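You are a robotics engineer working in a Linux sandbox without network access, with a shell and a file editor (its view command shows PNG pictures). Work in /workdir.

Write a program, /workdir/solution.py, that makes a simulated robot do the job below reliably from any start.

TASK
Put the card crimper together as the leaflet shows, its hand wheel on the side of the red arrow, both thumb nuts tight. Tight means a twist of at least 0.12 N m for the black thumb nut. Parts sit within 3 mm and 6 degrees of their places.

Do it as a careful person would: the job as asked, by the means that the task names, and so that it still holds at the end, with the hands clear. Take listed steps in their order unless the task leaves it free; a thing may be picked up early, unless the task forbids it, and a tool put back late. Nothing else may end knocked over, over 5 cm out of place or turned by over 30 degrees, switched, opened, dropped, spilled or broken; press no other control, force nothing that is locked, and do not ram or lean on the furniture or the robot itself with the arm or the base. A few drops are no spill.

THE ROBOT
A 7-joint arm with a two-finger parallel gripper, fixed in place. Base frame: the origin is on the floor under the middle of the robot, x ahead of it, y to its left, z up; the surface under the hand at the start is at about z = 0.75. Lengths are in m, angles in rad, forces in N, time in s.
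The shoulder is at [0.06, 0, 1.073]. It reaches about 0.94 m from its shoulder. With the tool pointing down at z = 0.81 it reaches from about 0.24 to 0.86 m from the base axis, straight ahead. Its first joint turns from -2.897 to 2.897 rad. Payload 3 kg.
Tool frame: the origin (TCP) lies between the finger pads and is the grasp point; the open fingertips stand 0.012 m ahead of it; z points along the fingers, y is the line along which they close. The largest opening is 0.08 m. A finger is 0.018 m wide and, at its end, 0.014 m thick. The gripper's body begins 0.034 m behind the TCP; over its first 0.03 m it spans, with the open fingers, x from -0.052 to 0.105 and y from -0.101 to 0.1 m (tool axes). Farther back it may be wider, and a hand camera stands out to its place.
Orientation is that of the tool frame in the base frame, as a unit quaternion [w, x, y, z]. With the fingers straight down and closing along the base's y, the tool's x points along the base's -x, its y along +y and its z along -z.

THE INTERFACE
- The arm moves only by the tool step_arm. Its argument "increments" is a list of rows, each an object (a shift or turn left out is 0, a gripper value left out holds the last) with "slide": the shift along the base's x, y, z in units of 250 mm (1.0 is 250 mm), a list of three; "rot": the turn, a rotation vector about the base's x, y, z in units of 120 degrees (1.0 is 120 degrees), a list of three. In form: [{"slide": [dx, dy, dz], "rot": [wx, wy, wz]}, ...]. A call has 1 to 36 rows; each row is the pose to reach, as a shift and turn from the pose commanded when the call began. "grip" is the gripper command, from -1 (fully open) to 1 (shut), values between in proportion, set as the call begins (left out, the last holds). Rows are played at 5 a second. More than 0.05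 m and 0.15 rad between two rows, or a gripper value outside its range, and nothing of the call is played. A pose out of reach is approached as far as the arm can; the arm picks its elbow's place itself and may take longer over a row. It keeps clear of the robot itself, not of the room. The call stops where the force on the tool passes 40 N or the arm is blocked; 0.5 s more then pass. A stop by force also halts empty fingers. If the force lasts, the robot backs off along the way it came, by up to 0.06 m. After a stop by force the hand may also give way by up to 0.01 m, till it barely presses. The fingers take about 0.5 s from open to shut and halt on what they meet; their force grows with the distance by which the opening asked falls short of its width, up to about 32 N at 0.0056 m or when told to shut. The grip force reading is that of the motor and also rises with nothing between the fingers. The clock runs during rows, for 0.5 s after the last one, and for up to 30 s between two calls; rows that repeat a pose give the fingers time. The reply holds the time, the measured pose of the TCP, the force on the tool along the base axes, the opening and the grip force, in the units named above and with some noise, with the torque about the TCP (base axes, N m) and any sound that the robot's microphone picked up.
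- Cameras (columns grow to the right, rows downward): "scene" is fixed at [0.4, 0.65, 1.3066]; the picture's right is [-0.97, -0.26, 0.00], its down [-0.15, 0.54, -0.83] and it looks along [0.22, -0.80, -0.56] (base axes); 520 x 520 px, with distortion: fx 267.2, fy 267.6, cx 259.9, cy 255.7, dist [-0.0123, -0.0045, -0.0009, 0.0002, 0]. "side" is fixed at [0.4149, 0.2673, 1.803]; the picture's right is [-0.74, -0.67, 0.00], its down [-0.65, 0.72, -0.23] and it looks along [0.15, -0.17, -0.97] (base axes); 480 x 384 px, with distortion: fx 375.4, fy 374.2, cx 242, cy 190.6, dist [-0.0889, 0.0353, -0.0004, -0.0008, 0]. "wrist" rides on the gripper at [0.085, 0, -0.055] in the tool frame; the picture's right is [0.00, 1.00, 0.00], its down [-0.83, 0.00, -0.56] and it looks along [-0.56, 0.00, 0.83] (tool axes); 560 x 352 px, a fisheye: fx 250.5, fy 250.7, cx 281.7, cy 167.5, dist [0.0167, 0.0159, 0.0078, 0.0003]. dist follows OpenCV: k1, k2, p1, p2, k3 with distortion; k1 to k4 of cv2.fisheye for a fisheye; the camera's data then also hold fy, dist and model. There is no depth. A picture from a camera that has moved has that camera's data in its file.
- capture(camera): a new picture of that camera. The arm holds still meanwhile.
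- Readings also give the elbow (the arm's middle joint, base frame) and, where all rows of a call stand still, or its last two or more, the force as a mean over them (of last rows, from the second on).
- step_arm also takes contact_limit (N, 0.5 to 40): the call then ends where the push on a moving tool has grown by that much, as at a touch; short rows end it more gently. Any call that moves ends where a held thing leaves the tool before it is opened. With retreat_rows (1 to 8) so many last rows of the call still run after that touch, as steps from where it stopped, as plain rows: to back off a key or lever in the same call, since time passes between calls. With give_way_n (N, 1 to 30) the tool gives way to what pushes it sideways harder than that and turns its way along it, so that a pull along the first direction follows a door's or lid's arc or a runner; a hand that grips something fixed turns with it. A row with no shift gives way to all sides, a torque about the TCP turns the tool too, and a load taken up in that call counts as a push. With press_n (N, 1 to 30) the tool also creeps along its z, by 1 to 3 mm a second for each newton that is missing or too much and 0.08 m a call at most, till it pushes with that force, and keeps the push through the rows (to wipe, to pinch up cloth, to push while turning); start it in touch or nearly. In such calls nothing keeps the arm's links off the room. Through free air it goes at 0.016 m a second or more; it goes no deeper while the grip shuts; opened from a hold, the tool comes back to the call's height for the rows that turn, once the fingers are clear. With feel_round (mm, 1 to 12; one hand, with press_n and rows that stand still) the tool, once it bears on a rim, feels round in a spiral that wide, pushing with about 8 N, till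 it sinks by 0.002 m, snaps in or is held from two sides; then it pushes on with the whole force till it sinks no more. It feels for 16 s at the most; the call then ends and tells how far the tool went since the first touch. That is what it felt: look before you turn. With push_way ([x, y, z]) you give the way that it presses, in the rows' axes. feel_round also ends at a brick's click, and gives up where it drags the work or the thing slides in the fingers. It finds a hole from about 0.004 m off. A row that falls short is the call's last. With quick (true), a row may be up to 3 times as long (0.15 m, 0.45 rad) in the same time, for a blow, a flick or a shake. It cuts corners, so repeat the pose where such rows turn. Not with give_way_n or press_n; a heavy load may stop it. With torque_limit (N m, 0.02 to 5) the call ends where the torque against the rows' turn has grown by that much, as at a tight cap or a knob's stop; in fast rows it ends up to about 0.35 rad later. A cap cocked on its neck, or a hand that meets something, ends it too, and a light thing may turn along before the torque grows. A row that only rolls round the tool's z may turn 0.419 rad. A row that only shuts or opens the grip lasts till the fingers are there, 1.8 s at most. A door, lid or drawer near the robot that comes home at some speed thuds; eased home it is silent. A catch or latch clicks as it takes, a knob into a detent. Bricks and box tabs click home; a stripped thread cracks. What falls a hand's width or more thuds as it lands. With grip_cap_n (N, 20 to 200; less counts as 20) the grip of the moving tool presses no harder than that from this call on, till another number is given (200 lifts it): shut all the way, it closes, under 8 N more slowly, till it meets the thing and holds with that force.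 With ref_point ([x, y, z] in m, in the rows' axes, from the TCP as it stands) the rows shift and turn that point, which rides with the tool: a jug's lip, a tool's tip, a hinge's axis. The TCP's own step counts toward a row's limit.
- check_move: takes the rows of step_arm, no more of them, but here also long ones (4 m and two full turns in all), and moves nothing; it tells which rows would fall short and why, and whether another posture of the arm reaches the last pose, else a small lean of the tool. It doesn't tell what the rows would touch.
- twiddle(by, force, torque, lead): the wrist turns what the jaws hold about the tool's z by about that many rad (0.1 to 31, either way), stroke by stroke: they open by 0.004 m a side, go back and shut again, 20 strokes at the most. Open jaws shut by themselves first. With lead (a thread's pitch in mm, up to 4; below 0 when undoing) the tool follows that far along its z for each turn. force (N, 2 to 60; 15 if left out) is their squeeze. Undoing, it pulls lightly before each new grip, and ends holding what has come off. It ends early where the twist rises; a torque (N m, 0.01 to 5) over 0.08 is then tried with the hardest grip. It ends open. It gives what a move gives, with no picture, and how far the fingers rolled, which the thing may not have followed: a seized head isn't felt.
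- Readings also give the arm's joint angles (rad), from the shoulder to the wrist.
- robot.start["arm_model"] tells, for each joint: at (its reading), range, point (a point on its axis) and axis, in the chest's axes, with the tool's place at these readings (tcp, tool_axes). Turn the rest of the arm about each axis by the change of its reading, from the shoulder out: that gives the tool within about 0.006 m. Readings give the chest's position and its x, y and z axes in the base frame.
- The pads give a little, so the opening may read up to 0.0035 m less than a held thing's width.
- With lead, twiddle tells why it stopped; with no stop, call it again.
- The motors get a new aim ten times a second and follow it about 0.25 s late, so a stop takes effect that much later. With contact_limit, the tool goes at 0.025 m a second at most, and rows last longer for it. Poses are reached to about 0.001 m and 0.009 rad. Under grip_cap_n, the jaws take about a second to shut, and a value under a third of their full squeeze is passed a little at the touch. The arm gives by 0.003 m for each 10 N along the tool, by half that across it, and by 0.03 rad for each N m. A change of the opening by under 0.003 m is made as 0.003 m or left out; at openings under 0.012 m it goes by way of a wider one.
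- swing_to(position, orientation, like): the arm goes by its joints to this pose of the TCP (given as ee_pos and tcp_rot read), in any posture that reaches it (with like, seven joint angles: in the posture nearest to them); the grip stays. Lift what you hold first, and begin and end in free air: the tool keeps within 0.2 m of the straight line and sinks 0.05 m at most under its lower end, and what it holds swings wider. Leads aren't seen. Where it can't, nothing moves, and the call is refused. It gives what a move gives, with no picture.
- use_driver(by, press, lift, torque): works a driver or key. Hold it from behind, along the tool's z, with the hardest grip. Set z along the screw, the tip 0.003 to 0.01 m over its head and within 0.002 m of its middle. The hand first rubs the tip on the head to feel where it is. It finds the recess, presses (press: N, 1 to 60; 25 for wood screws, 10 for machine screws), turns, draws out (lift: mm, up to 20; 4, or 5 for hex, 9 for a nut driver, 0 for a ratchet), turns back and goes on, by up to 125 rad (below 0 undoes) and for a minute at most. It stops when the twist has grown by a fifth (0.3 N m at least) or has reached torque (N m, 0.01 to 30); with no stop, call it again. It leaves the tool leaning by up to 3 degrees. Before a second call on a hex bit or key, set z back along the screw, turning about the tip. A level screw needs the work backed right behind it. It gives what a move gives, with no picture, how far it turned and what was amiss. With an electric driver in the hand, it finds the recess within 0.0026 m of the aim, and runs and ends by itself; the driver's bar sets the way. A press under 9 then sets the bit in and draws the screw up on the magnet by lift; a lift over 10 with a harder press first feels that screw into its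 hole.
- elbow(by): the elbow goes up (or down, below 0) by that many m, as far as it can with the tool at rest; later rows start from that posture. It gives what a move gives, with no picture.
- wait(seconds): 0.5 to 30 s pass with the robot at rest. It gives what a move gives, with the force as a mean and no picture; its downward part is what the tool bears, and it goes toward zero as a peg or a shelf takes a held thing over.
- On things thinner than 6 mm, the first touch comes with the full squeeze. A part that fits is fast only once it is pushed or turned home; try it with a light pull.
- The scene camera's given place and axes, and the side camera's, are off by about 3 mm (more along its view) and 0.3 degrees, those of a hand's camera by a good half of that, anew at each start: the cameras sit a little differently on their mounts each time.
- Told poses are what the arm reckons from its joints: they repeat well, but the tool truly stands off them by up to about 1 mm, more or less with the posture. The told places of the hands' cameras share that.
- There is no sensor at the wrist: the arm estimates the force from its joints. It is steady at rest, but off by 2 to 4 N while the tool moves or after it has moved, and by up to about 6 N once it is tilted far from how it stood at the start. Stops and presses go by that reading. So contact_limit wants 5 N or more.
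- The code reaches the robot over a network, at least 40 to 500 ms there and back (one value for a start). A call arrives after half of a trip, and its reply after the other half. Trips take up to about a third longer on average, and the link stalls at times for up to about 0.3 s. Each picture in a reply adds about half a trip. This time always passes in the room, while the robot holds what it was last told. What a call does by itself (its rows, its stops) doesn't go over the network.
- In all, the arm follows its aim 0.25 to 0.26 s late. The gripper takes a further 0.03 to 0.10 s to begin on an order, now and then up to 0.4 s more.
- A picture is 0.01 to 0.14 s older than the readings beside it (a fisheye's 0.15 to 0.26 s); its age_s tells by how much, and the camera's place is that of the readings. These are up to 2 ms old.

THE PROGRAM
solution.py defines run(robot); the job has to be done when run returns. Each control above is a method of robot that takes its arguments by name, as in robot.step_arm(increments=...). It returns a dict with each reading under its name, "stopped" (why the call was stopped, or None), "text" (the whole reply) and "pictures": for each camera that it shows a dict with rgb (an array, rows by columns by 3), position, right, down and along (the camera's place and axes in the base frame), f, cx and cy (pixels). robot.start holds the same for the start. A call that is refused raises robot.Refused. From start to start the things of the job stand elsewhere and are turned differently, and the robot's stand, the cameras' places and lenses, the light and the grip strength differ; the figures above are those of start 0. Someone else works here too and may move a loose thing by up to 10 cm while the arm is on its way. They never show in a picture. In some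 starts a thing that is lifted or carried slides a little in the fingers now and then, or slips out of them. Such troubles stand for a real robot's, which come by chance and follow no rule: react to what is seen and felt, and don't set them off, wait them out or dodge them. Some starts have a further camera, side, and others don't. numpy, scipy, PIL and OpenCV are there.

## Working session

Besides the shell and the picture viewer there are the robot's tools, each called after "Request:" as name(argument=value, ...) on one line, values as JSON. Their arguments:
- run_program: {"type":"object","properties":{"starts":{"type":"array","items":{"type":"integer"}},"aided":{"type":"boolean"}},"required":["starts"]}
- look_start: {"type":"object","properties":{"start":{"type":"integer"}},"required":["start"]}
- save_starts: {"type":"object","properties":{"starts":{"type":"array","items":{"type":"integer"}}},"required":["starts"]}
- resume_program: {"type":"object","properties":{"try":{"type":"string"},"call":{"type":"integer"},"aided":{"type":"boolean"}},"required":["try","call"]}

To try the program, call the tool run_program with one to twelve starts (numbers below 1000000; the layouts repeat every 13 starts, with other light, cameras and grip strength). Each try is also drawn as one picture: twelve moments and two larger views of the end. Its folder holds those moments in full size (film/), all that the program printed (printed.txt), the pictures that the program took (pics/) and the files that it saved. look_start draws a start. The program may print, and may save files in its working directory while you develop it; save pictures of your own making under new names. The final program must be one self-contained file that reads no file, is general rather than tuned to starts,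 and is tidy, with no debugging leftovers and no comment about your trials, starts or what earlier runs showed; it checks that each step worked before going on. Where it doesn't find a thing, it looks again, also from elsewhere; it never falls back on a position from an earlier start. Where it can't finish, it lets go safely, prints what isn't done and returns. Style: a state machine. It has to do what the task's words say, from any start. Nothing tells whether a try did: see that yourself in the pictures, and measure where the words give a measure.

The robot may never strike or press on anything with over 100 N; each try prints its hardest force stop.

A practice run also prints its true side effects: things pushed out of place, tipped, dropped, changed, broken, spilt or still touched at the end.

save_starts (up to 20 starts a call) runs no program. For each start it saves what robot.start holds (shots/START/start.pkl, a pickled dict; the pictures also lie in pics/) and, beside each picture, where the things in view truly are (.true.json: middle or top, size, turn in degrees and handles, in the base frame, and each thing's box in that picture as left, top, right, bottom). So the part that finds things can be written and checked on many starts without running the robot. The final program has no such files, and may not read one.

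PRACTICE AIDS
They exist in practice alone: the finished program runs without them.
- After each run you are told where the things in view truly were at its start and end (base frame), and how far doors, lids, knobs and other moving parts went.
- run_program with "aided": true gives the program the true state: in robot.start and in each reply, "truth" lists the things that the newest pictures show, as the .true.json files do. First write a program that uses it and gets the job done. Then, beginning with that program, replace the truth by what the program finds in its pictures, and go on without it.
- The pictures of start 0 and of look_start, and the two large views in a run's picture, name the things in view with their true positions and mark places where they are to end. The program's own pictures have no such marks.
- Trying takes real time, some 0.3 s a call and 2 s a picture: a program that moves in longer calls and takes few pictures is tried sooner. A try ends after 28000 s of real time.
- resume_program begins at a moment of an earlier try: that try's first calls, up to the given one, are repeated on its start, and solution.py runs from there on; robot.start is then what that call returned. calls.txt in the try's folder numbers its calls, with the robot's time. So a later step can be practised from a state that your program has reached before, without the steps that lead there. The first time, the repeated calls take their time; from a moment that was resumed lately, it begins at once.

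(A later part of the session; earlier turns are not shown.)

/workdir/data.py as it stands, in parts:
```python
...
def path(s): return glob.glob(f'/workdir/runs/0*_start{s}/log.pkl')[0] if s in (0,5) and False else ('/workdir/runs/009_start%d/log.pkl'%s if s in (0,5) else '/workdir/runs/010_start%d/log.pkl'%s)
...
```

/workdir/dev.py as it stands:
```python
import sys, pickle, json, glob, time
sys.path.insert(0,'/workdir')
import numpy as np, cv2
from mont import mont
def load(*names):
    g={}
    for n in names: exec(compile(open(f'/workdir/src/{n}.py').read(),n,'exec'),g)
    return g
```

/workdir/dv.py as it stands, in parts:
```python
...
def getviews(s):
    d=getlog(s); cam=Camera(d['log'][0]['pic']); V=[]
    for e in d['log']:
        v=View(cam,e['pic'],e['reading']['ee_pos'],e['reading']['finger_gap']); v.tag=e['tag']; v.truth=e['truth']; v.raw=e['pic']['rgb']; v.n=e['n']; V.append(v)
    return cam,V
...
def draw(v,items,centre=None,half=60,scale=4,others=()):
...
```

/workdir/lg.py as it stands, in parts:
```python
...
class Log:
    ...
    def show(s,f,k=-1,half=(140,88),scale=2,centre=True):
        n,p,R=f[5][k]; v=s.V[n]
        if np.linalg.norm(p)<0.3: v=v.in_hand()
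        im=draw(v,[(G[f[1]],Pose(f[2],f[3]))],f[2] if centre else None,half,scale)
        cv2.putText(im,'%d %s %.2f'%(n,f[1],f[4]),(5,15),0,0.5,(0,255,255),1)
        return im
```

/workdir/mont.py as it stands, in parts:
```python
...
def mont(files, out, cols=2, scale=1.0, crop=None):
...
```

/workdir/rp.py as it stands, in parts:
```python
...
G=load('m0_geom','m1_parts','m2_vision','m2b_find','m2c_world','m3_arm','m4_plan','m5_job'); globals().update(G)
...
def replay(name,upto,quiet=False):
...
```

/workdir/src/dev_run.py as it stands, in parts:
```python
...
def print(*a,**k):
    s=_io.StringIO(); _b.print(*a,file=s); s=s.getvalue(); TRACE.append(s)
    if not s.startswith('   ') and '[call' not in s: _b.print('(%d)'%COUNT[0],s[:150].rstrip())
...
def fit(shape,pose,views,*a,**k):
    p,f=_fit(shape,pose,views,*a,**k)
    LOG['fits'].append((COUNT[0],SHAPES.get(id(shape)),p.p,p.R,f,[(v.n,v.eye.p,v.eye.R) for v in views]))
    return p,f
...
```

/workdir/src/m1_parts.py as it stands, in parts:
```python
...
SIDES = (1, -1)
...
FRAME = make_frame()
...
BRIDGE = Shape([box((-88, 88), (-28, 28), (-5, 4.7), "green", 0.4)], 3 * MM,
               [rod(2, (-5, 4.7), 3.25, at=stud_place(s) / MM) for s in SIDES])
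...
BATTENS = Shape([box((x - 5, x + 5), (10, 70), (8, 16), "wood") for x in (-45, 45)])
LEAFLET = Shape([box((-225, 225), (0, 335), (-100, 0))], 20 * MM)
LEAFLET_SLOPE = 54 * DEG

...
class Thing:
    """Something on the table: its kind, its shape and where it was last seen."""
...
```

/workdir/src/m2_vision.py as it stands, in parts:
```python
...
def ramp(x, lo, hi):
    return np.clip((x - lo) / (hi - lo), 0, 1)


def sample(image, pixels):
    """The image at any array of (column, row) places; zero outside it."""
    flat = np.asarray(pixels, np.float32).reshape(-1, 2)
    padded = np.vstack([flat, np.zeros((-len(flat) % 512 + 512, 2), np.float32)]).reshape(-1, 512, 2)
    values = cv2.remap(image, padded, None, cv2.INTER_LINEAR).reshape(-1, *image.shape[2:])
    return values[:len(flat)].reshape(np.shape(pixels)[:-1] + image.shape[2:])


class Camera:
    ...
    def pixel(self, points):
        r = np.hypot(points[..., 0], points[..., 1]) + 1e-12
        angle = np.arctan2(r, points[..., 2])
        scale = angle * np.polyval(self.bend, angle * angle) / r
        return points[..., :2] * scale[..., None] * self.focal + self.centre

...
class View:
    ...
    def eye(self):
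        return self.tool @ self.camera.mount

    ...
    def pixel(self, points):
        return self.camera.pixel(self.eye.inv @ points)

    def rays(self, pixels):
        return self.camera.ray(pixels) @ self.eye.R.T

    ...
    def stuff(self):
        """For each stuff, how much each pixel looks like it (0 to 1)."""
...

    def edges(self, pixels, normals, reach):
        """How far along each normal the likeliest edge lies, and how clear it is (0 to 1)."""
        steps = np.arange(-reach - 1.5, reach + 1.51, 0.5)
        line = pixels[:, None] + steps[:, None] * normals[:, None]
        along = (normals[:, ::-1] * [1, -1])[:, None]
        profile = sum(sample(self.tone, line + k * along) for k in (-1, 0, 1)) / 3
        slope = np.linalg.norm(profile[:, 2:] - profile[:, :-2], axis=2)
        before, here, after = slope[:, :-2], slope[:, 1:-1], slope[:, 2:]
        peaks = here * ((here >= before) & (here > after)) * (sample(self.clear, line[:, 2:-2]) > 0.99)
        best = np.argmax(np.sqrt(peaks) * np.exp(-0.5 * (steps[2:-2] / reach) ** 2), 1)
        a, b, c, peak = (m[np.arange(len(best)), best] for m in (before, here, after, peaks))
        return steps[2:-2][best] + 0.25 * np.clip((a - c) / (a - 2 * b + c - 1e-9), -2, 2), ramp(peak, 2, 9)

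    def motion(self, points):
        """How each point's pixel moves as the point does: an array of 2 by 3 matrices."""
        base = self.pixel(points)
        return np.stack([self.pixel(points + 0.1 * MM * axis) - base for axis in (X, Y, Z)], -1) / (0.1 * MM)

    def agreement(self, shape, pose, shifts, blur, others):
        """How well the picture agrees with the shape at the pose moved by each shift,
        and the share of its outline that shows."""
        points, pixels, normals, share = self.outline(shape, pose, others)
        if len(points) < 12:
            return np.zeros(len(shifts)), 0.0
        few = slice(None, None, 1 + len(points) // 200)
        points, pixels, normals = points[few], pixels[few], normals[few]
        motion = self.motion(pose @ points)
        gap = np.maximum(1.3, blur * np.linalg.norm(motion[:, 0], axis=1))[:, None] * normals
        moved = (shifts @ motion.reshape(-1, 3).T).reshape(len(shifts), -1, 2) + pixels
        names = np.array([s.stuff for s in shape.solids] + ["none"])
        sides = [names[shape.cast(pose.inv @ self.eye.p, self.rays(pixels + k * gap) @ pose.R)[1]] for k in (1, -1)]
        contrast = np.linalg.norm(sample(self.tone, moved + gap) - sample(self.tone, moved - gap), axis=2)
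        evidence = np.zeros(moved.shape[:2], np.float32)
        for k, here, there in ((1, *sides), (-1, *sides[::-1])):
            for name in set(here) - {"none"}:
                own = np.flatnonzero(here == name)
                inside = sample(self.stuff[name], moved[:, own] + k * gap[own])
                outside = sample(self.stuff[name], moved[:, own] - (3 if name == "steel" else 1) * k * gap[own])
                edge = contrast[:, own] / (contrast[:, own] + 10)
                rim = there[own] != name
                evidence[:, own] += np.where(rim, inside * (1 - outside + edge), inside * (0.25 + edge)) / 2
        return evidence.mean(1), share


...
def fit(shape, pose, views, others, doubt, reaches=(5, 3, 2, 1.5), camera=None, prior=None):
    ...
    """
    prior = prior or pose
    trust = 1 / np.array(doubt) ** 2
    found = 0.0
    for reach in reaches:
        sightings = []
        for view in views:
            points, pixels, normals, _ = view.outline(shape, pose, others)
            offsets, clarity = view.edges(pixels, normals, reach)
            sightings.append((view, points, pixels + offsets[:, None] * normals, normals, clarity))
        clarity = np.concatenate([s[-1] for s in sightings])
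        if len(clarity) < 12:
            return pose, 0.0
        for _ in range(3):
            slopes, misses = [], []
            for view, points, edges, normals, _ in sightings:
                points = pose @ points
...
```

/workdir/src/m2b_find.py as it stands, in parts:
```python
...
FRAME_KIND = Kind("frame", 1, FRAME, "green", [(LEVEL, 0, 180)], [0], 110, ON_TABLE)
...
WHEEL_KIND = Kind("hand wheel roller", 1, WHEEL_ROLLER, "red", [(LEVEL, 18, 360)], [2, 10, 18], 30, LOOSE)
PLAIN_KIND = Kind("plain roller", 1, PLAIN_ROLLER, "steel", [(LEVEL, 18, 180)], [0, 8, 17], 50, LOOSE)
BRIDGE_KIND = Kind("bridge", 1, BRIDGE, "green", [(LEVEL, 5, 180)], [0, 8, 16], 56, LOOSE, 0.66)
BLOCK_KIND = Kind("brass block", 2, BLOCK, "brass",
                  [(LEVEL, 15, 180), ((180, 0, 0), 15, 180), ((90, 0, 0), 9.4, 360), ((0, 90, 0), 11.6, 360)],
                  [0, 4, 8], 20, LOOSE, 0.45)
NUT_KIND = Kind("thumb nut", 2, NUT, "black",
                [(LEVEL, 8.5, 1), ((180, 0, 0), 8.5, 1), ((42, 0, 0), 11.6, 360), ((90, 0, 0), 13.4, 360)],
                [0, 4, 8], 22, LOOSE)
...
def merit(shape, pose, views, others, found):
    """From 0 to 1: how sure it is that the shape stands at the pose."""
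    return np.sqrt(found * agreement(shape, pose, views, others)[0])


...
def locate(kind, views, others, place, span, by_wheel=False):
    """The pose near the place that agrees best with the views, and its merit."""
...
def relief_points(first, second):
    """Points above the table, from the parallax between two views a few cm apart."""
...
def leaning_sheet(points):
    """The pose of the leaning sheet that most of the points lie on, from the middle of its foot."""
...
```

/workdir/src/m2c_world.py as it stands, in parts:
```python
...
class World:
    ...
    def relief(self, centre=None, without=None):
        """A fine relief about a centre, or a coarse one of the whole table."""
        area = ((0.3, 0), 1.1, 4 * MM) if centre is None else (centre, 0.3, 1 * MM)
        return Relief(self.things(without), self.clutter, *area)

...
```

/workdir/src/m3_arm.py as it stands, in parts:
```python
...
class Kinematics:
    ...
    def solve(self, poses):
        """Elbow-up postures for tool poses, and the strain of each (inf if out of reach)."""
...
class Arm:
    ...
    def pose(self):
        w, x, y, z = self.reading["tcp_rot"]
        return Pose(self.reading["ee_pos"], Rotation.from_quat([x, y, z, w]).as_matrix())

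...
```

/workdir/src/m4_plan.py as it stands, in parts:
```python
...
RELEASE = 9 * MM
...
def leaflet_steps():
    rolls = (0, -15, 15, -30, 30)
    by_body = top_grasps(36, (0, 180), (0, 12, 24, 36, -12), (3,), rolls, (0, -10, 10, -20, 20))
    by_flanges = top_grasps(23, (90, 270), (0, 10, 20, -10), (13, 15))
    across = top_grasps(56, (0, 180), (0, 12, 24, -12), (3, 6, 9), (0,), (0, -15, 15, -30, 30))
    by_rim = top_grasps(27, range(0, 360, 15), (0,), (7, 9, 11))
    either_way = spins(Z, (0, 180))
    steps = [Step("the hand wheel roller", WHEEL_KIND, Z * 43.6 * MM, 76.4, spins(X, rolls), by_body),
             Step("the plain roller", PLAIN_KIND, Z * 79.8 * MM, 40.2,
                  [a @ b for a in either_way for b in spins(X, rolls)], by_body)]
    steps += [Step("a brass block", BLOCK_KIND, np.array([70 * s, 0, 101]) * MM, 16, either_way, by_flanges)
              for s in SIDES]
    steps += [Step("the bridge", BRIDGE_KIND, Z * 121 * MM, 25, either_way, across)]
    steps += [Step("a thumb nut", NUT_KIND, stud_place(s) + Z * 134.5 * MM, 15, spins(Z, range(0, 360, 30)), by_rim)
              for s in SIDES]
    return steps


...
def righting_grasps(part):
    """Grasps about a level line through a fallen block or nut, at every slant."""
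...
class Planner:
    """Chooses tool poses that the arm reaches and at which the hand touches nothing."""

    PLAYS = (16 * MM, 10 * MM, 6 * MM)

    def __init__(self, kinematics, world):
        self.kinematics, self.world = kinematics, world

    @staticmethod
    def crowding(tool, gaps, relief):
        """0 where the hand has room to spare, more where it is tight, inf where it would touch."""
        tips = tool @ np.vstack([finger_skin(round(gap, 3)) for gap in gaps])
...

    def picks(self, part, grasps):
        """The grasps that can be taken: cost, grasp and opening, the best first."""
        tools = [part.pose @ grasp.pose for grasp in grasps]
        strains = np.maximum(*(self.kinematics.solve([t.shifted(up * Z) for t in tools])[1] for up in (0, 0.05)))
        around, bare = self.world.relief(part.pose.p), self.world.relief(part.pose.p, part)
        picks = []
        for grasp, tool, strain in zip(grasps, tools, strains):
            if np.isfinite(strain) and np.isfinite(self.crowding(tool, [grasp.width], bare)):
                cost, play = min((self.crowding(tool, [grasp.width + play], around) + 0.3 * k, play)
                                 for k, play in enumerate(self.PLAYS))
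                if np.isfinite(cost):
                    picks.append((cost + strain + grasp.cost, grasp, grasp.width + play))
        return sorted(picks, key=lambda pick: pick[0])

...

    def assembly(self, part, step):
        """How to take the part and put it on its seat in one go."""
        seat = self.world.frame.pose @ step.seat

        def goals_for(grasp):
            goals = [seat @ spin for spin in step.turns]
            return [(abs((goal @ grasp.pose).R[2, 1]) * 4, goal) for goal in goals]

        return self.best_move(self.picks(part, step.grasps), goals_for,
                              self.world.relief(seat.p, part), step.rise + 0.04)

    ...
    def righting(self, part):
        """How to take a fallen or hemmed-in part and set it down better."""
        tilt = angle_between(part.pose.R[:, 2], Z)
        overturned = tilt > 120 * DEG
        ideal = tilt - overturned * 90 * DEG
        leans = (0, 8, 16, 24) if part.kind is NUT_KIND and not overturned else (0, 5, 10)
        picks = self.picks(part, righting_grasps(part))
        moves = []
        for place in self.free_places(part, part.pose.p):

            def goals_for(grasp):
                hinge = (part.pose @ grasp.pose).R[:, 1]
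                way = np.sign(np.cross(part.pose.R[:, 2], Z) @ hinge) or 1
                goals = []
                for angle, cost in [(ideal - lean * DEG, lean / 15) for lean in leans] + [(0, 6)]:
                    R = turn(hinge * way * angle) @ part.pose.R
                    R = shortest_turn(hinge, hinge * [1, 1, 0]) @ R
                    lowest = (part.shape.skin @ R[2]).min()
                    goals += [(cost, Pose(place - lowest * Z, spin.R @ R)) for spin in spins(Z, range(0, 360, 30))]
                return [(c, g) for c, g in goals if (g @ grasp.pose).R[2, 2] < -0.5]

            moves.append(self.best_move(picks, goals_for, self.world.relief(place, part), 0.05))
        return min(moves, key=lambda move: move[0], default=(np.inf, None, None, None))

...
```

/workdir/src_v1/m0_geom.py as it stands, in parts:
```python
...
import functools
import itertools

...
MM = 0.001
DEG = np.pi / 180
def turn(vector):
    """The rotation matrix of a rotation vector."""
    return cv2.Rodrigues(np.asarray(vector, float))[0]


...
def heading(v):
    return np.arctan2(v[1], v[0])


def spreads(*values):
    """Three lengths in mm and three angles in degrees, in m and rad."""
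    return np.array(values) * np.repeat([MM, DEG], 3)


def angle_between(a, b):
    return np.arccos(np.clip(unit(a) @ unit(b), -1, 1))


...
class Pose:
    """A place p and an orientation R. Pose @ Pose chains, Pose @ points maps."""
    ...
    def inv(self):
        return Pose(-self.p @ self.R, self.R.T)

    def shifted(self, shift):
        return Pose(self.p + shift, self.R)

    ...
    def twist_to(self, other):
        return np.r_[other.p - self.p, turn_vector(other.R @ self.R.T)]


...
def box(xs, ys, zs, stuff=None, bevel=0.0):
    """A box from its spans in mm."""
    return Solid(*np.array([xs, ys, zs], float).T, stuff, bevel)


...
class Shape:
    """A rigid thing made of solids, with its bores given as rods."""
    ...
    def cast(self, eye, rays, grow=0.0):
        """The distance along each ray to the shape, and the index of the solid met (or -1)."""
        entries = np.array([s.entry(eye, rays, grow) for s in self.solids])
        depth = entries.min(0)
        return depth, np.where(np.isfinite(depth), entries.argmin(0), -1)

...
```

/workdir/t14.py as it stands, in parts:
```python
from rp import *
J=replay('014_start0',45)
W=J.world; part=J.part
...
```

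View /workdir/v/a.png

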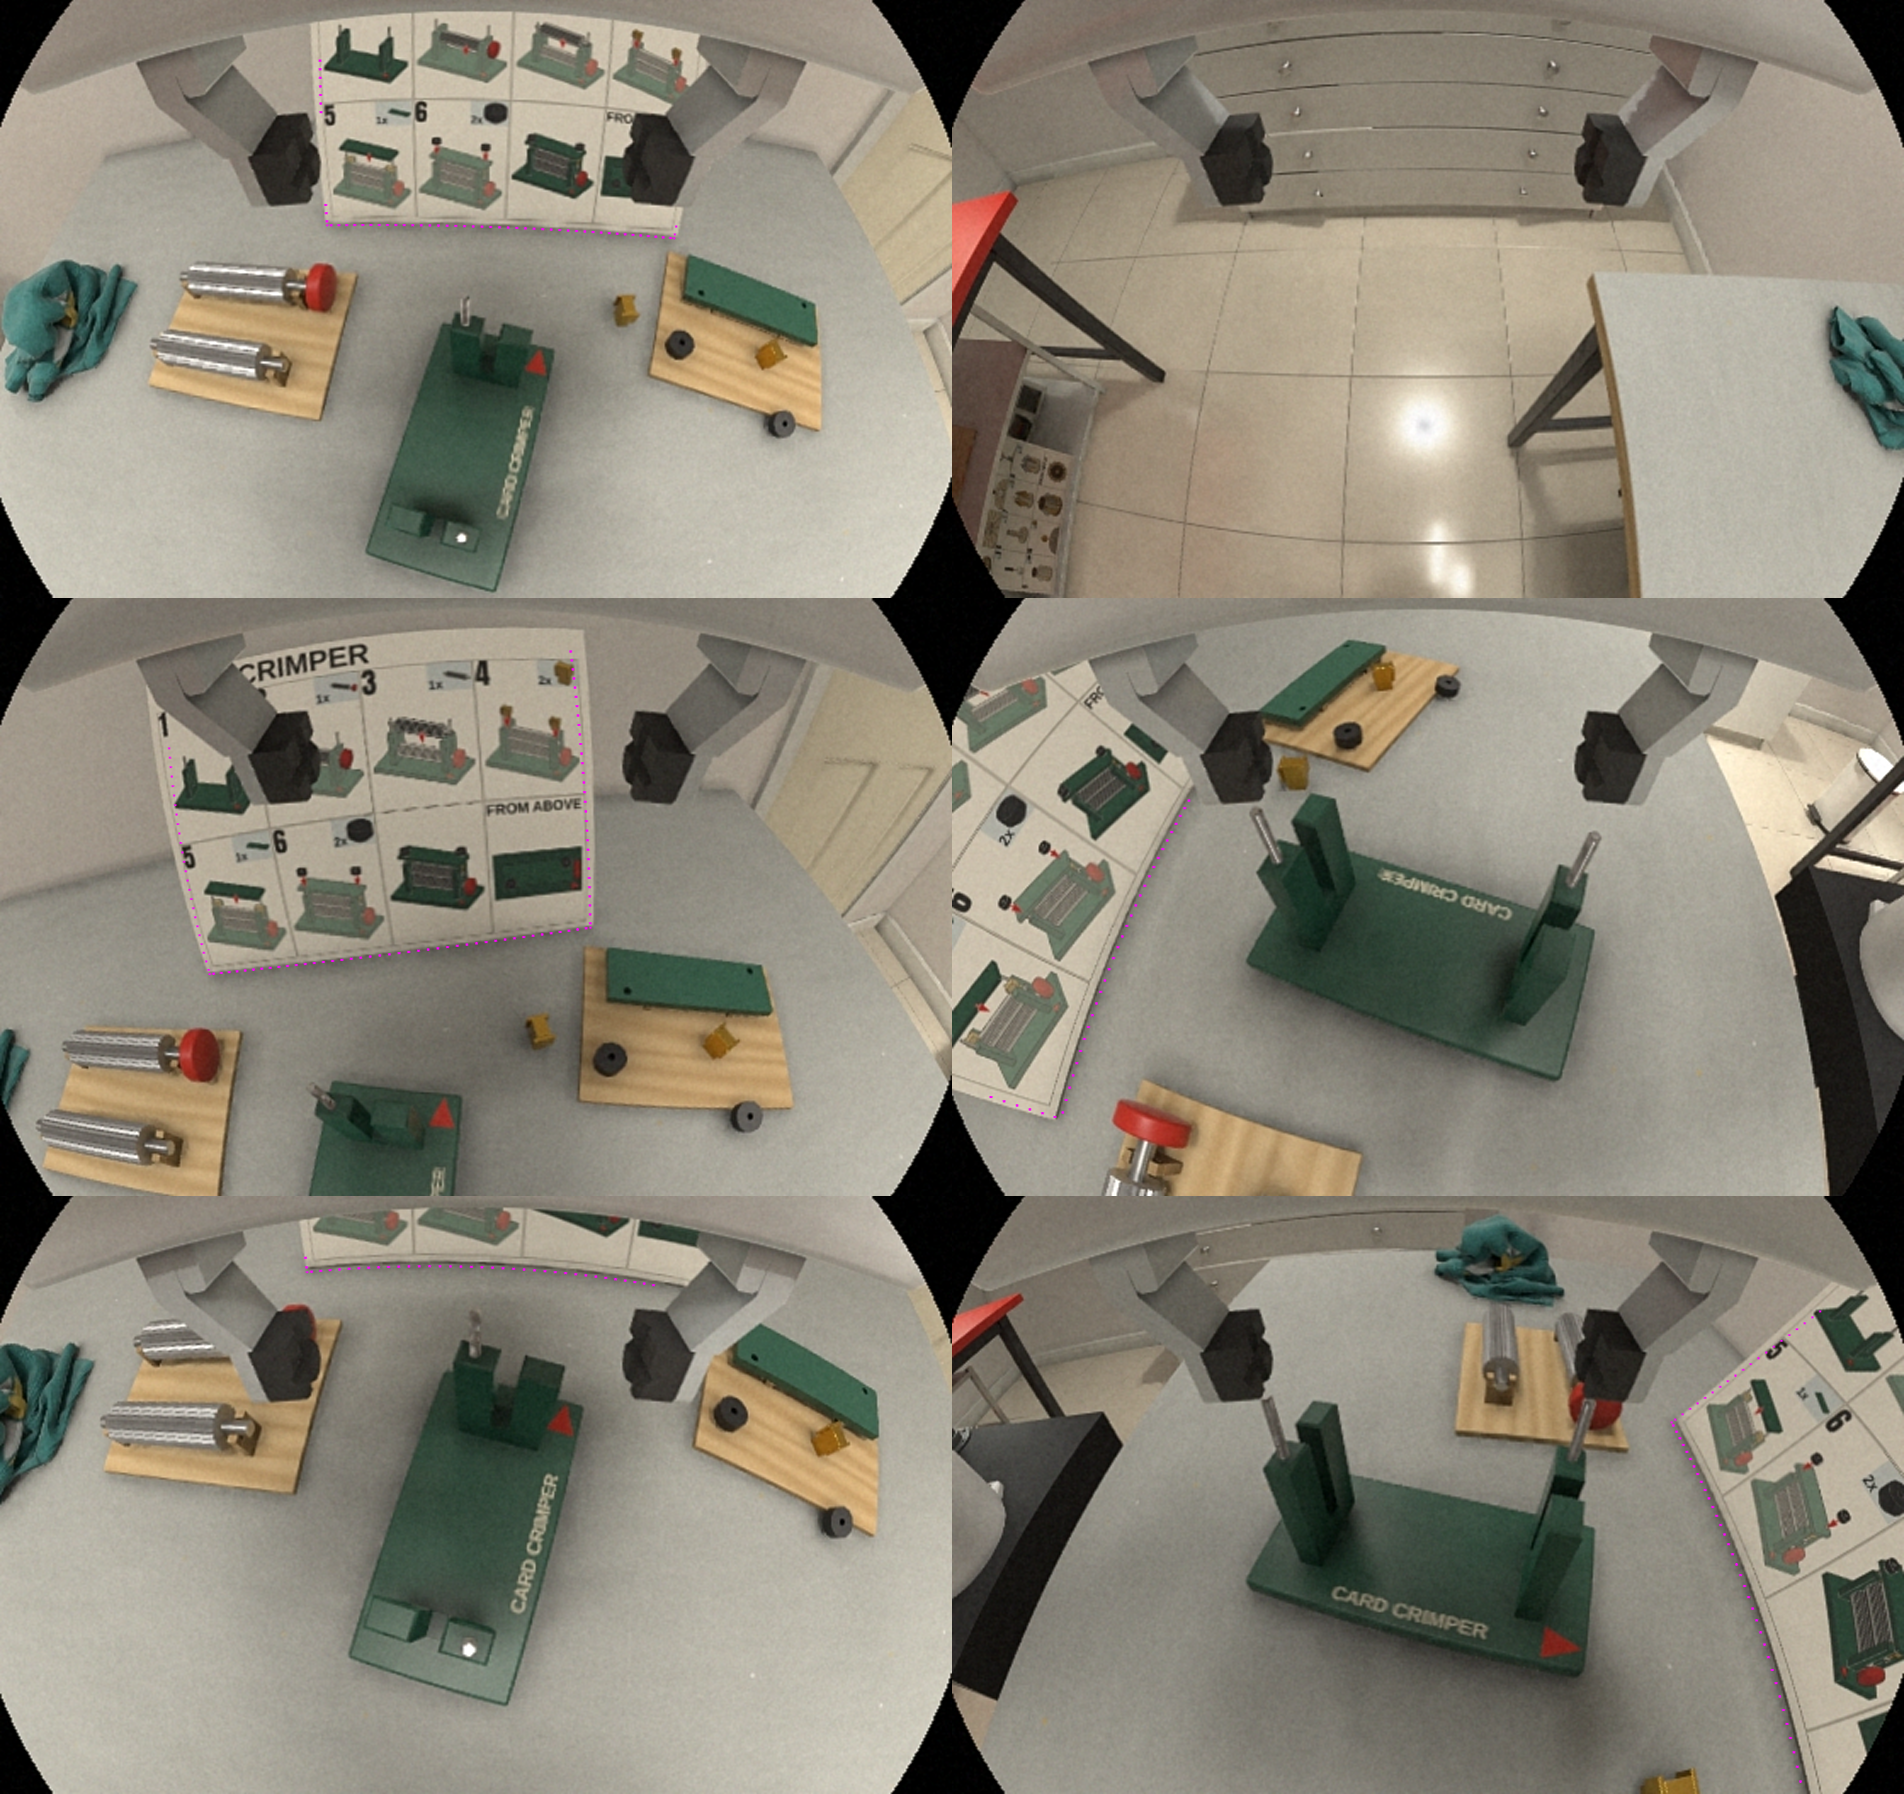

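```bash
cd /workdir && cat > t15.py <<'E'
from rp import *
for name,c,yaw in (('014_start0',[0.929,0.185,0.75],-90.6),('014_start6',[0.915,-0.039,0.75],-92.1)):
    G['World'].take_stock=lambda *a:None
    J=replay(name,39,True)
    V=[J.V[n] for n in sorted(J.V)]
    R=turn(Z*yaw*DEG); best=[]
    for slope in (58,60,62,64,66):
        for h in (285,290,297,302):
            S=Shape([box((-210,210),(0,h),(-0.3,0))],0.01)
            P=Pose(np.array(c)-R[:,1]*0.0965,R@turn(X*slope*DEG))
            p,f=fit(S,P,V,[J.world.frame],spreads(20,20,3,0.01,0.01,3),(5,3,2,1.5))
            best.append((round(f,3),slope,h,(R.T@(p.p-c))*1000,round(heading(p.R[:,0])/DEG,1)))
    for b in sorted(best,key=lambda b:-b[0])[:5]: print(b)
    pts=np.vstack([relief_points(*p) for p in J.pairs]); q=(pts-c)@R
    k=(abs(q[:,0])<0.2)&(q[:,1]>-0.11); print(k.sum(),np.polyfit(q[k,2],q[k,1],1))
    for s in (60,62,64):
        G['LEAFLET_SLOPE']=s*DEG; p=leaning_sheet(pts); print(s,(R.T@(p.p-c))*1000,heading(p.R[:,0])/DEG)
E
OMP_NUM_THREADS=1 python3 t15.py
```

```text
(0.857, 60, 297, array([ -0.705, -98.212,   6.96 ]), -90.4)
(0.856, 60, 302, array([ -0.744, -98.109,   6.79 ]), -90.4)
(0.838, 60, 290, array([ -0.729, -98.135,   6.831]), -90.4)
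(0.818, 62, 302, array([ -0.488, -95.436,   3.65 ]), -90.5)
(0.815, 60, 285, array([ -0.71 , -98.204,   6.942]), -90.4)
392 [ 0.575 -0.105]
60 [  -0.254 -103.93     0.   ] -91.0
62 [ -0.217 -99.942   0.   ] -91.0
64 [  8.895 -98.751  -0.   ] -93.5
(0.908, 60, 302, array([  1.466, -98.363,   7.461]), -92.1)
(0.89, 60, 297, array([  1.513, -98.598,   7.935]), -92.1)
(0.882, 60, 290, array([  1.484, -98.467,   7.662]), -92.1)
(0.854, 58, 302, array([   1.548, -100.642,   10.03 ]), -92.1)
(0.854, 60, 285, array([  1.472, -98.442,   7.622]), -92.1)
526 [ 0.559 -0.097]
60 [   1.649 -101.023   -0.   ] -91.99999999999999
62 [  2.041 -95.43   -0.   ] -91.50000000000001
64 [  2.146 -92.261   0.   ] -91.0
```

```bash
cd /workdir && python3 - <<'E'
def sub(f,a,b,n=1):
    s=open(f).read(); assert s.count(a)>=1,(f,a); open(f,'w').write(s.replace(a,b) if n==0 else s.replace(a,b,n))
f='src/m1_parts.py'
sub(f,'box((-225, 225), (0, 335), (-100, 0))','box((-215, 215), (0, 312), (-100, 0))')
sub(f,'LEAFLET_SLOPE = 54 * DEG','LEAFLET_SLOPE = 60 * DEG')
f='src/m4_plan.py'
s=open(f).read()
i=s.index('    def picks(');j=s.index('    def assembly(')
s=s[:i]+'''    def strains(self, tools, headway):
        """The arm's strain at each tool pose or so far above it, whichever is more."""
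        return np.maximum(*(self.kinematics.solve([t.shifted(up * Z) for t in tools])[1] for up in (0, headway)))

    def picks(self, part, grasps):
        """Yields the grasps that can be taken: cost, grasp and opening, the best first."""
        tools = [part.pose @ grasp.pose for grasp in grasps]
        around, bare = self.world.relief(part.pose.p), self.world.relief(part.pose.p, part)
        costs = self.strains(tools, 0.05) + [grasp.cost for grasp in grasps]
        queue = sorted((cost, k, None) for k, cost in enumerate(costs) if np.isfinite(cost))
        while queue:
            cost, k, opening = heapq.heappop(queue)
            if opening:
                yield cost, grasps[k], opening
            elif np.isfinite(self.crowding(tools[k], [grasps[k].width], bare)):
                tight, opening = min((self.crowding(tools[k], [gap], around) + 0.3 * rank, gap)
                                     for rank, gap in enumerate(grasps[k].width + self.PLAYS))
                if np.isfinite(tight):
                    heapq.heappush(queue, (cost + tight, k, opening))

    def best_move(self, picks, goals_for, relief, headway):
        """The best pick together with a goal for the part: (cost, grasp, opening, goal)."""
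        best = (np.inf, None, None, None)
        for cost, grasp, opening in picks:
            if cost >= best[0]:
                break
            goals = [(c, goal) for c, goal in goals_for(grasp) if cost + c < best[0]]
            if not goals:
                continue
            tools = [goal @ grasp.pose for _, goal in goals]
            totals = cost + self.strains(tools, headway) + [c for c, _ in goals]
            for k in np.argsort(totals):
                if totals[k] >= best[0]:
                    break
                total = totals[k] + self.crowding(tools[k], [grasp.width, grasp.width + RELEASE], relief)
                if total < best[0]:
                    best = (total, grasp, opening, goals[k][1])
        return best

'''+s[j:]
open(f,'w').write(s)
sub(f,'PLAYS = (16 * MM, 10 * MM, 6 * MM)','PLAYS = np.array([16, 10, 6]) * MM')
sub(f,'picks = self.picks(part, righting_grasps(part))','picks = list(self.picks(part, righting_grasps(part)))')
sub(f,'rolls = (0, -15, 15, -30, 30)','rolls = (0, -7, 7, -14, 14, -22, 22, -30, 30)')
sub(f,'(0, 12, 24, 36, -12), (3,), rolls','(0, 12, 24, 36, -12), (3, 7), rolls')
sub('src/m0_geom.py','import itertools','import heapq\nimport itertools')
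E
cat > t14.py <<'E'
from rp import *
J=replay('014_start0',45)
E
OMP_NUM_THREADS=1 python3 t14.py | tail -4
cat > tr.py <<'E'
from lg import *
import sys
L=Log(sys.argv[1])
NAME={'WHEEL_ROLLER':'hand wheel roller','PLAIN_ROLLER':'plain roller','BRIDGE':'crimper bridge','BLOCK':'brass pressure block','NUT':'black thumb nut'}
want=sys.argv[2]; lo,hi=int(sys.argv[3]),int(sys.argv[4])
for n,v in L.V.items():
    if lo<=n<=hi:
        print(n,[(t['centre'],t['yaw'],t['tilt']) for t in v.truth if t['name']==NAME[want]])
E
OMP_NUM_THREADS=1 python3 tr.py 014_start0 BRIDGE 438 550
```

```text
EXAMINE 39
   examine hand wheel roller 0.74 [0.76  0.347 0.785] [-0.022 -0.01   1.   ]
   plan 2.31 False [ 0.02  -0.     0.003] [ 0.     0.122 -0.993] 0.052000000000000005
PICK 45
440 [([0.778, -0.213, 0.771], -92.0, 0)]
442 [([0.778, -0.213, 0.771], -92.0, 0)]
444 [([0.778, -0.213, 0.771], -92.0, 0)]
455 [([0.781, -0.212, 0.771], -92.0, 0)]
457 [([0.781, -0.212, 0.771], -92.0, 0)]
459 [([0.781, -0.212, 0.771], -92.0, 0)]
461 [([0.781, -0.212, 0.771], -92.0, 0)]
463 [([0.781, -0.212, 0.771], -92.0, 0)]
465 [([0.781, -0.212, 0.771], -92.0, 0)]
467 [([0.781, -0.212, 0.771], -92.0, 0)]
469 [([0.781, -0.212, 0.771], -92.0, 0)]
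472 [([0.781, -0.212, 0.771], -92.0, 0)]
474 [([0.781, -0.212, 0.771], -92.0, 0)]
476 [([0.781, -0.212, 0.771], -92.0, 0)]
478 [([0.781, -0.212, 0.771], -92.0, 0)]
483 [([0.781, -0.212, 0.771], -92.0, 0)]
485 [([0.781, -0.212, 0.771], -92.0, 0)]
490 [([0.781, -0.212, 0.771], -92.0, 0)]
492 [([0.781, -0.212, 0.771], -92.0, 0)]
494 [([0.781, -0.212, 0.771], -92.0, 0)]
496 [([0.781, -0.212, 0.771], -92.0, 0)]
498 [([0.781, -0.212, 0.771], -92.0, 0)]
500 [([0.781, -0.212, 0.771], -92.0, 0)]
503 [([0.781, -0.212, 0.771], -92.0, 0)]
505 [([0.781, -0.212, 0.771], -92.0, 0)]
507 [([0.781, -0.212, 0.771], -92.0, 0)]
509 [([0.781, -0.212, 0.771], -92.0, 0)]
511 [([0.781, -0.212, 0.771], -92.0, 0)]
513 [([0.781, -0.212, 0.771], -92.0, 0)]
515 [([0.781, -0.212, 0.771], -92.0, 0)]
517 [([0.781, -0.212, 0.771], -92.0, 0)]
520 [([0.781, -0.212, 0.771], -92.0, 0)]
522 [([0.781, -0.212, 0.771], -92.0, 0)]
524 [([0.781, -0.212, 0.771], -92.0, 0)]
526 [([0.781, -0.212, 0.771], -92.0, 0)]
531 [([0.781, -0.212, 0.771], -92.0, 0)]
533 [([0.781, -0.212, 0.771], -92.0, 0)]
535 [([0.781, -0.212, 0.771], -92.0, 0)]
543 [([0.625, -0.015, 0.913], 171.0, 2)]
545 [([0.651, 0.153, 0.913], 171.0, 2)]
548 [([0.639, 0.068, 0.901], 171.0, 1)]
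```

```bash
cd /workdir && cat > t12.py <<'E'
from lg import *
L=Log('014_start0')
F=[f for f in L.fits if f[1]=='BRIDGE' and f[0] in (442,485)]
ims=[]
for f in F: print(f[0],f[2],f[3][:,2],round(f[4],2))
for n in (442,485):
    f=max([f for f in F if f[0]==n],key=lambda f:f[4])
    ims+=[L.show(f,k,(100,50),4.5) for k in (0,1)]
mont(ims,'v/a.png',2,1)
E
OMP_NUM_THREADS=1 python3 t12.py
```

```text
442 [ 0.78  -0.213  0.767] [-0.08   0.017  0.997] 0.72
442 [ 0.78  -0.213  0.767] [-0.061  0.023  0.998] 0.7
442 [ 0.787 -0.212  0.769] [-0.108  0.043  0.993] 0.19
442 [ 0.779 -0.213  0.771] [-0.005  0.004  1.   ] 0.76
485 [ 0.783 -0.212  0.765] [-0.106  0.023  0.994] 0.74
485 [ 0.782 -0.212  0.77 ] [-0.033 -0.007  0.999] 0.64
485 [ 0.789 -0.21   0.771] [-0.013  0.022  1.   ] 0.16
485 [ 0.782 -0.212  0.768] [-0.07  -0.009  0.998] 0.65
```

View /workdir/v/a.png

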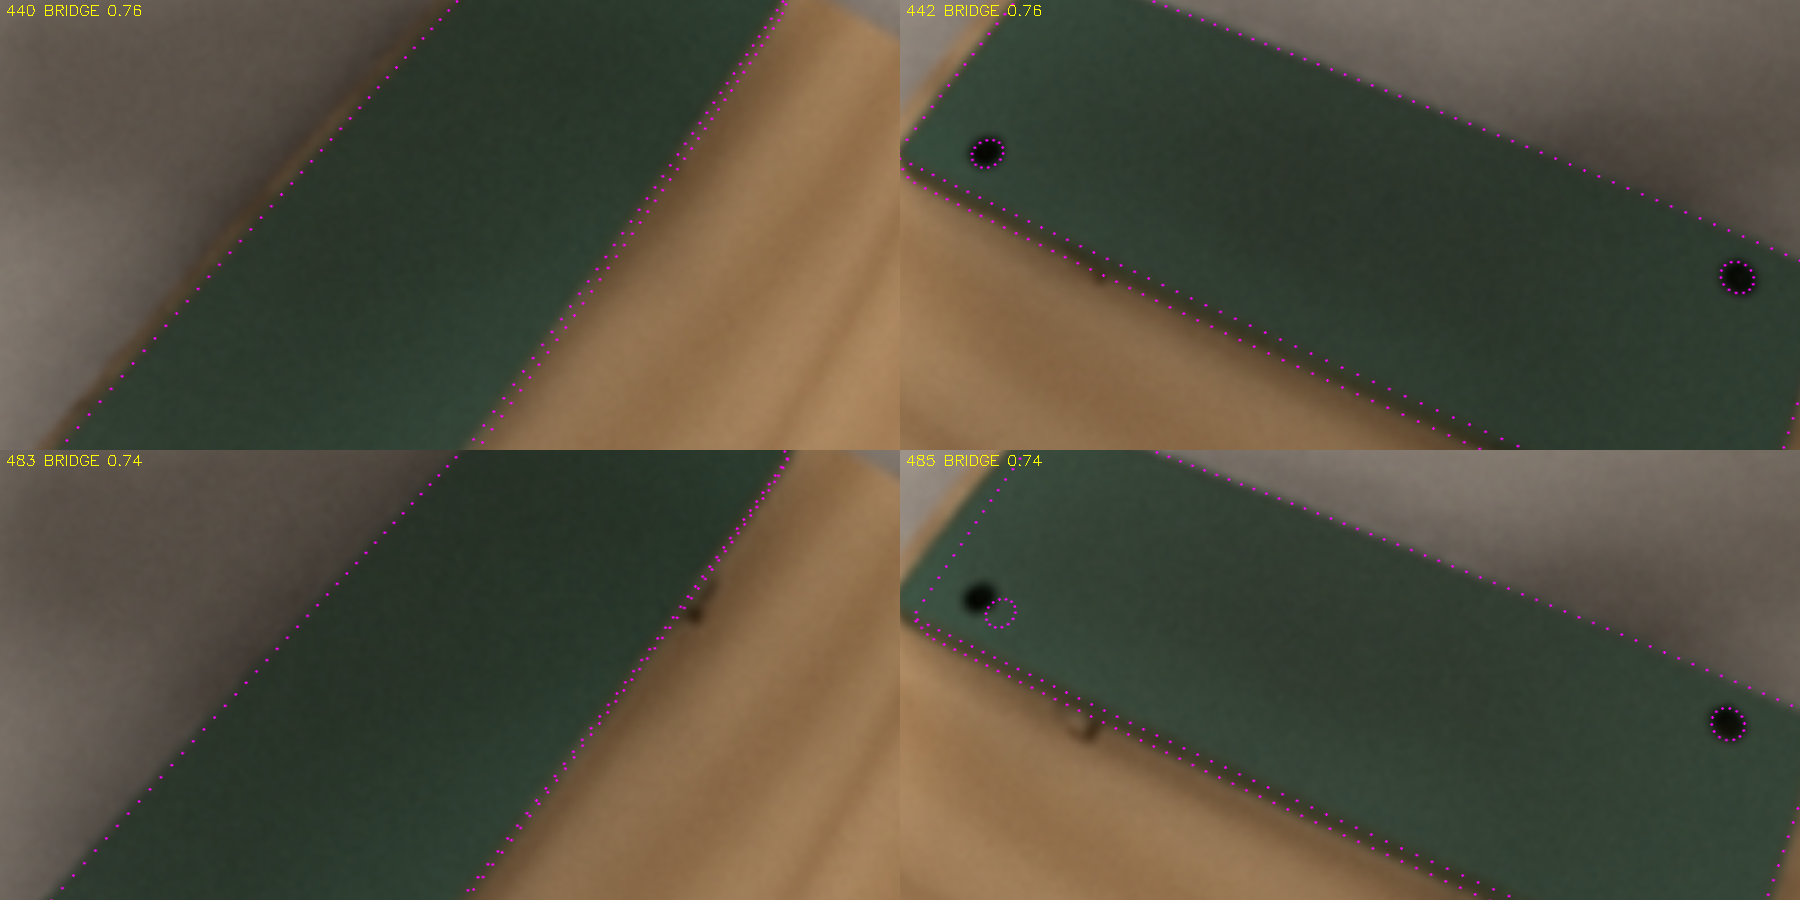

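```bash
cd /workdir && cat > bench.py <<'E'
# close-view locate bench: python3 bench.py [kind-substring] ; uses old logs + new runs
from lg import *
import sys,re,itertools
NAME={WHEEL_KIND:'hand wheel roller',PLAIN_KIND:'plain roller',BRIDGE_KIND:'crimper bridge',BLOCK_KIND:'brass pressure block',NUT_KIND:'black thumb nut'}
def cases(src):
    if isinstance(src,int):
        cam,V=getviews(src); mp,mR,Fp,FR,out=pickle.load(open(f'v/fit{src}.pkl','rb')); cam.mount=Pose(mp,mR)
        things=[Thing(FRAME_KIND,FRAME,Pose(Fp,FR))]
        for kind,n in NAME.items():
            vs=[v for v in V if v.tag==n]
            for k in range(0,len(vs)-1,2):
                v=vs[k:k+2]; T=[t for t in v[1].truth if t['name']==n]
                if T: yield kind,v,things,min(T,key=lambda t:np.linalg.norm(v[0].pixel(np.array(t['centre']))-cam.centre))
    else:
        L=Log(src); lines=open(f'runs/{src}/trace.txt').read().splitlines(); seen=set()
        for a,b,c in zip(lines,lines[1:],lines[2:]):
            m=re.match(r'EXAMINE \[call (\d+)',a)
            if not m or not b.startswith('   examine'): continue
            kind=[k for k in NAME if k.name in b][0]; ns=[n for n in sorted(L.V) if n>int(m[1])][:2]; v=[L.V[n] for n in ns]
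            f=[f for f in L.fits if f[0]==ns[1]]
            if not f: continue
            L.cam.mount=v[0].tool.inv@Pose(*f[0][5][0][1:])
            T=[t for t in v[1].truth or [] if t['name']==NAME[kind]]
            if not T: continue
            t=min(T,key=lambda t:np.linalg.norm(f[0][2]-t['centre']))
            if np.linalg.norm(f[0][2]-t['centre'])>0.03: continue
            fr=[x for x in L.fits if x[1]=='FRAME' and x[0]<ns[0]][-1]
            yield kind,v,[Thing(FRAME_KIND,FRAME,Pose(fr[2],fr[3]))],t
def one(src):
    rows=[]
    for kind,v,things,t in cases(src):
        if sys.argv[1]!='all' and sys.argv[1] not in kind.name: continue
        rng=np.random.default_rng(v[0].n); place=np.array(t['centre'])+rng.normal(0,0.003,3)
        if kind is WHEEL_KIND: place=place-0.011*turn(Z*t['yaw']*DEG)[:,0]
        pose,m=locate(kind,v,things,place,0.012+0.1*kind.shape.radius)
        c=pose@(X*0.011*(kind is WHEEL_KIND))
        tilt=angle_between(pose.R[:,2],Z)/DEG if kind.count==2 or kind is BRIDGE_KIND else abs(np.arcsin(pose.R[2,0])/DEG)
        rows.append((src,v[0].n,kind.name,m,(c-t['centre'])*1000,tilt,t['tilt']))
    return rows
if __name__=='__main__':
    from multiprocessing import Pool
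    srcs=[int(a) if a.isdigit() else a for a in sys.argv[2:]] or list(range(13))+sorted(os.path.basename(os.path.dirname(p)) for p in glob.glob('runs/*/trace.txt'))
    rows=sum(Pool(2).map(one,srcs,1),[])
    for name in sorted({r[2] for r in rows}):
        R=[r for r in rows if r[2]==name]; E=np.array([np.r_[r[4],r[5]-r[6]] for r in R]); M=np.array([r[3] for r in R])
        print('%-18s n%d merit min %.2f med %.2f'%(name,len(R),M.min(),np.median(M)),'mean',E.mean(0).round(1),'sd',E.std(0).round(1))
        for r,e in zip(R,E):
            if np.abs(e[:3]).max()>2.2 or abs(e[3])>3 or r[3]<0.55: print('     ',r[0],r[1],round(r[3],2),e.round(1),r[6])
E
time OMP_NUM_THREADS=1 python3 bench.py all
```

```text
brass block        n31 merit min 0.44 med 0.79 mean [-0.  -0.  -0.5  0.7] sd [0.5 0.5 0.7 0.6]
      4 40 0.87 [ 0.1  0.1 -2.4  0.6] 0
      5 38 0.44 [ 0.2 -0.8  0.5  3.2] 0
bridge             n17 merit min 0.58 med 0.67 mean [ 0.7  0.1 -2.4  2.2] sd [0.9 0.7 2.2 1.9]
      0 31 0.61 [ 1.9  0.3 -4.4  4.4] 0
      2 31 0.65 [ 1.3 -0.5 -3.3  3. ] 0
      3 31 0.6 [ 2.6  1.4 -5.9  2.6] 0
      6 32 0.69 [ 0.8 -0.9 -3.   2.9] 0
      12 34 0.58 [ 0.3  1.5 -6.2  4.9] 0
      014_start0 483 0.66 [ 2.4 -0.2 -6.7  7.5] 0
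      014_start6 168 0.61 [ 1.5 -1.  -3.2  2.2] 0
hand wheel roller  n21 merit min 0.53 med 0.74 mean [ 0.2 -0.1 -0.9 -5.5] sd [ 0.4  0.5  1.2 26.1]
      3 23 0.75 [-0.7  0.6  2.3  0. ] 0
      4 23 0.75 [  -0.3   -0.    -1.1 -122. ] 124
      7 22 0.73 [ 1.   0.2 -2.5  0.3] 0
      014_start0 77 0.53 [ 0.8 -0.1 -3.8  0.8] 0
plain roller       n15 merit min 0.60 med 0.78 mean [ 0.4  0.1 -0.9 -3.9] sd [ 0.5  0.6  0.8 13.1]
      3 27 0.79 [-0.3  1.4 -2.6  0.6] 0
      5 26 0.79 [ 1.  -0.2 -2.2  0. ] 0
      7 26 0.64 [  0.1  -0.3   0.1 -52.1] 53
      12 30 0.6 [ 0.2 -0.8 -0.8 -8.5] 9
thumb nut          n31 merit min 0.64 med 0.79 mean [ 0.1 -0.  -0.2  0.8] sd [0.5 0.5 0.7 0.9]
real	1m27.194s
user	2m37.803s
sys	0m3.457s
```

```bash
cd /workdir && python3 - <<'E'
def sub(f,a,b,n=1):
    s=open(f).read(); assert s.count(a)>=1,(f,a); open(f,'w').write(s.replace(a,b) if n==0 else s.replace(a,b,n))
f='src/m2_vision.py'
s=open(f).read()
i=s.index('    def edges(self');j=s.index('    def motion(')
s=s[:i]+'''    def sides(self, shape, pose, pixels, gaps):
        """The shape's stuff (or "none") that should show on either side of each pixel."""
        names = np.array([s.stuff for s in shape.solids] + ["none"])
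        return [names[shape.cast(pose.inv @ self.eye.p, self.rays(pixels + k * gaps) @ pose.R)[1]] for k in SIDES]

    def edges(self, shape, pose, pixels, normals, reach):
        """How far along each normal the likeliest edge lies, and how clear it is (0 to 1).
        An edge is likely if it is strong, is near and has the right stuff on either side."""
        steps = np.arange(-reach - 1.5, reach + 1.51, 0.5)
        line = pixels[:, None] + steps[:, None] * normals[:, None]
        along = (normals[:, ::-1] * [1, -1])[:, None]
        profile = sum(sample(self.tone, line + k * along) for k in (-1, 0, 1)) / 3
        slope = np.linalg.norm(profile[:, 2:] - profile[:, :-2], axis=2)
        before, here, after = slope[:, :-2], slope[:, 1:-1], slope[:, 2:]
        steps, line = steps[2:-2], line[:, 2:-2]
        peaks = here * ((here >= before) & (here > after)) * (sample(self.clear, line) > 0.99)
        own, foreign = np.ones((2,) + peaks.shape)
        sides = self.sides(shape, pose, pixels, 1.5 * normals)
        for k, near, far in ((1, *sides), (-1, *sides[::-1])):
            for name in set(near) - {"none", "steel"}:
                mine, rim = near == name, (near == name) & (far == "none")
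                own[mine] *= 0.2 + 0.8 * ramp(sample(self.stuff[name], (line + 2 * k * normals[:, None])[mine]), 0, 0.6)
                foreign[rim] = 1 - 0.6 * sample(self.stuff[name], (line - 2 * k * normals[:, None])[rim])
        best = np.argmax(np.sqrt(peaks) * own * foreign * np.exp(-0.5 * (steps / reach) ** 2), 1)
        a, b, c, peak, own = (m[np.arange(len(best)), best] for m in (before, here, after, peaks, own))
        return steps[best] + 0.25 * np.clip((a - c) / (a - 2 * b + c - 1e-9), -2, 2), ramp(peak, 2, 9) * own

'''+s[j:]
open(f,'w').write(s)
sub(f,'''        names = np.array([s.stuff for s in shape.solids] + ["none"])
        sides = [names[shape.cast(pose.inv @ self.eye.p, self.rays(pixels + k * gap) @ pose.R)[1]] for k in (1, -1)]
        contrast''','''        sides = self.sides(shape, pose, pixels, gap)
        contrast''')
sub(f,'view.edges(pixels, normals, reach)','view.edges(shape, pose, pixels, normals, reach)')
E
time OMP_NUM_THREADS=1 python3 bench.py all
```

```text
brass block        n31 merit min 0.44 med 0.77 mean [ 0.  -0.  -0.5  0.7] sd [0.5 0.5 0.7 0.6]
      4 40 0.87 [ 0.1  0.1 -2.4  0.6] 0
      5 38 0.44 [ 0.5 -0.8  0.2  3.1] 0
      014_start6 108 0.52 [-0.2 -0.1  0.   0.8] 0
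bridge             n17 merit min 0.58 med 0.64 mean [ 1.5  0.  -1.5  4. ] sd [0.8 0.8 1.3 2.3]
      0 31 0.58 [ 2.   0.5 -2.5  2.5] 0
      2 31 0.66 [ 1.9 -0.3 -0.5  7. ] 0
      3 31 0.65 [ 3.1  1.2 -4.9  3.9] 0
      5 30 0.64 [ 2.7  0.4 -1.6  5.4] 0
      6 32 0.69 [ 1.8 -1.3 -1.2  6.5] 0
      7 30 0.64 [ 1.   1.  -1.2  6.4] 0
      8 30 0.68 [ 1.8 -0.7 -0.6  6.7] 0
      11 32 0.61 [ 1.5 -0.4 -1.9  3.2] 0
      12 34 0.6 [ 1.8  0.5 -4.   4.9] 0
      014_start0 440 0.65 [ 1.9  0.1 -0.8  4.9] 0
      014_start0 483 0.66 [ 2.1  0.  -1.8  4.9] 0
      014_start6 168 0.68 [ 1.9 -1.1 -1.2  6.2] 0
hand wheel roller  n21 merit min 0.53 med 0.75 mean [ 0.2 -0.  -0.9 -5.4] sd [ 0.4  0.5  1.2 26.1]
      3 23 0.75 [-0.7  0.6  2.2  0. ] 0
      4 23 0.75 [  -0.3   -0.    -1.  -122. ] 124
      7 22 0.72 [ 0.9  0.3 -2.5  0.6] 0
      014_start0 77 0.53 [ 0.9 -0.  -4.   0.8] 0
plain roller       n15 merit min 0.60 med 0.78 mean [ 0.4  0.1 -0.9 -3.9] sd [ 0.5  0.6  0.8 13.1]
      3 27 0.79 [-0.3  1.4 -2.6  0.6] 0
      5 26 0.79 [ 1.  -0.2 -2.2  0. ] 0
      7 26 0.64 [  0.1  -0.3   0.1 -52.1] 53
      12 30 0.6 [ 0.2 -0.8 -0.8 -8.5] 9
thumb nut          n31 merit min 0.64 med 0.72 mean [ 0.1 -0.1 -0.2  0.9] sd [0.5 0.5 0.7 0.7]
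real	1m22.732s
user	2m39.428s
sys	0m3.217s
```

```bash
cd /workdir && cat > t12.py <<'E'
from bench import *
ims=[]
for src in (2,8):
  for kind,v,things,t in cases(src):
    if kind is BRIDGE_KIND:
        P=Pose(t['centre'],turn(Z*t['yaw']*DEG))
        p,f=fit(BRIDGE,P,v,things,spreads(3,3,0.01,0.01,0.01,3))
        q,g=locate(kind,v,things,p.p,0.02)
        print(f,merit(BRIDGE,p,v,things,f),P.twist_to(p)*1000,g)
        for x in v:
            ims.append(draw(x,[(BRIDGE,p)],p@np.array([0.06,0,0]),(48,36),8))
mont(ims,'v/a.png',2,1)
E
OMP_NUM_THREADS=1 python3 t12.py
```

```text
0.5970892930976196 0.5829762815385915 [-0.153 -0.202 -0.001  0.    -0.001 -5.248] 0.6519413736032849
0.6113321504337277 0.6006503306164354 [-0.288 -0.706 -0.    -0.003 -0.002  2.479] 0.6886693530743119
```

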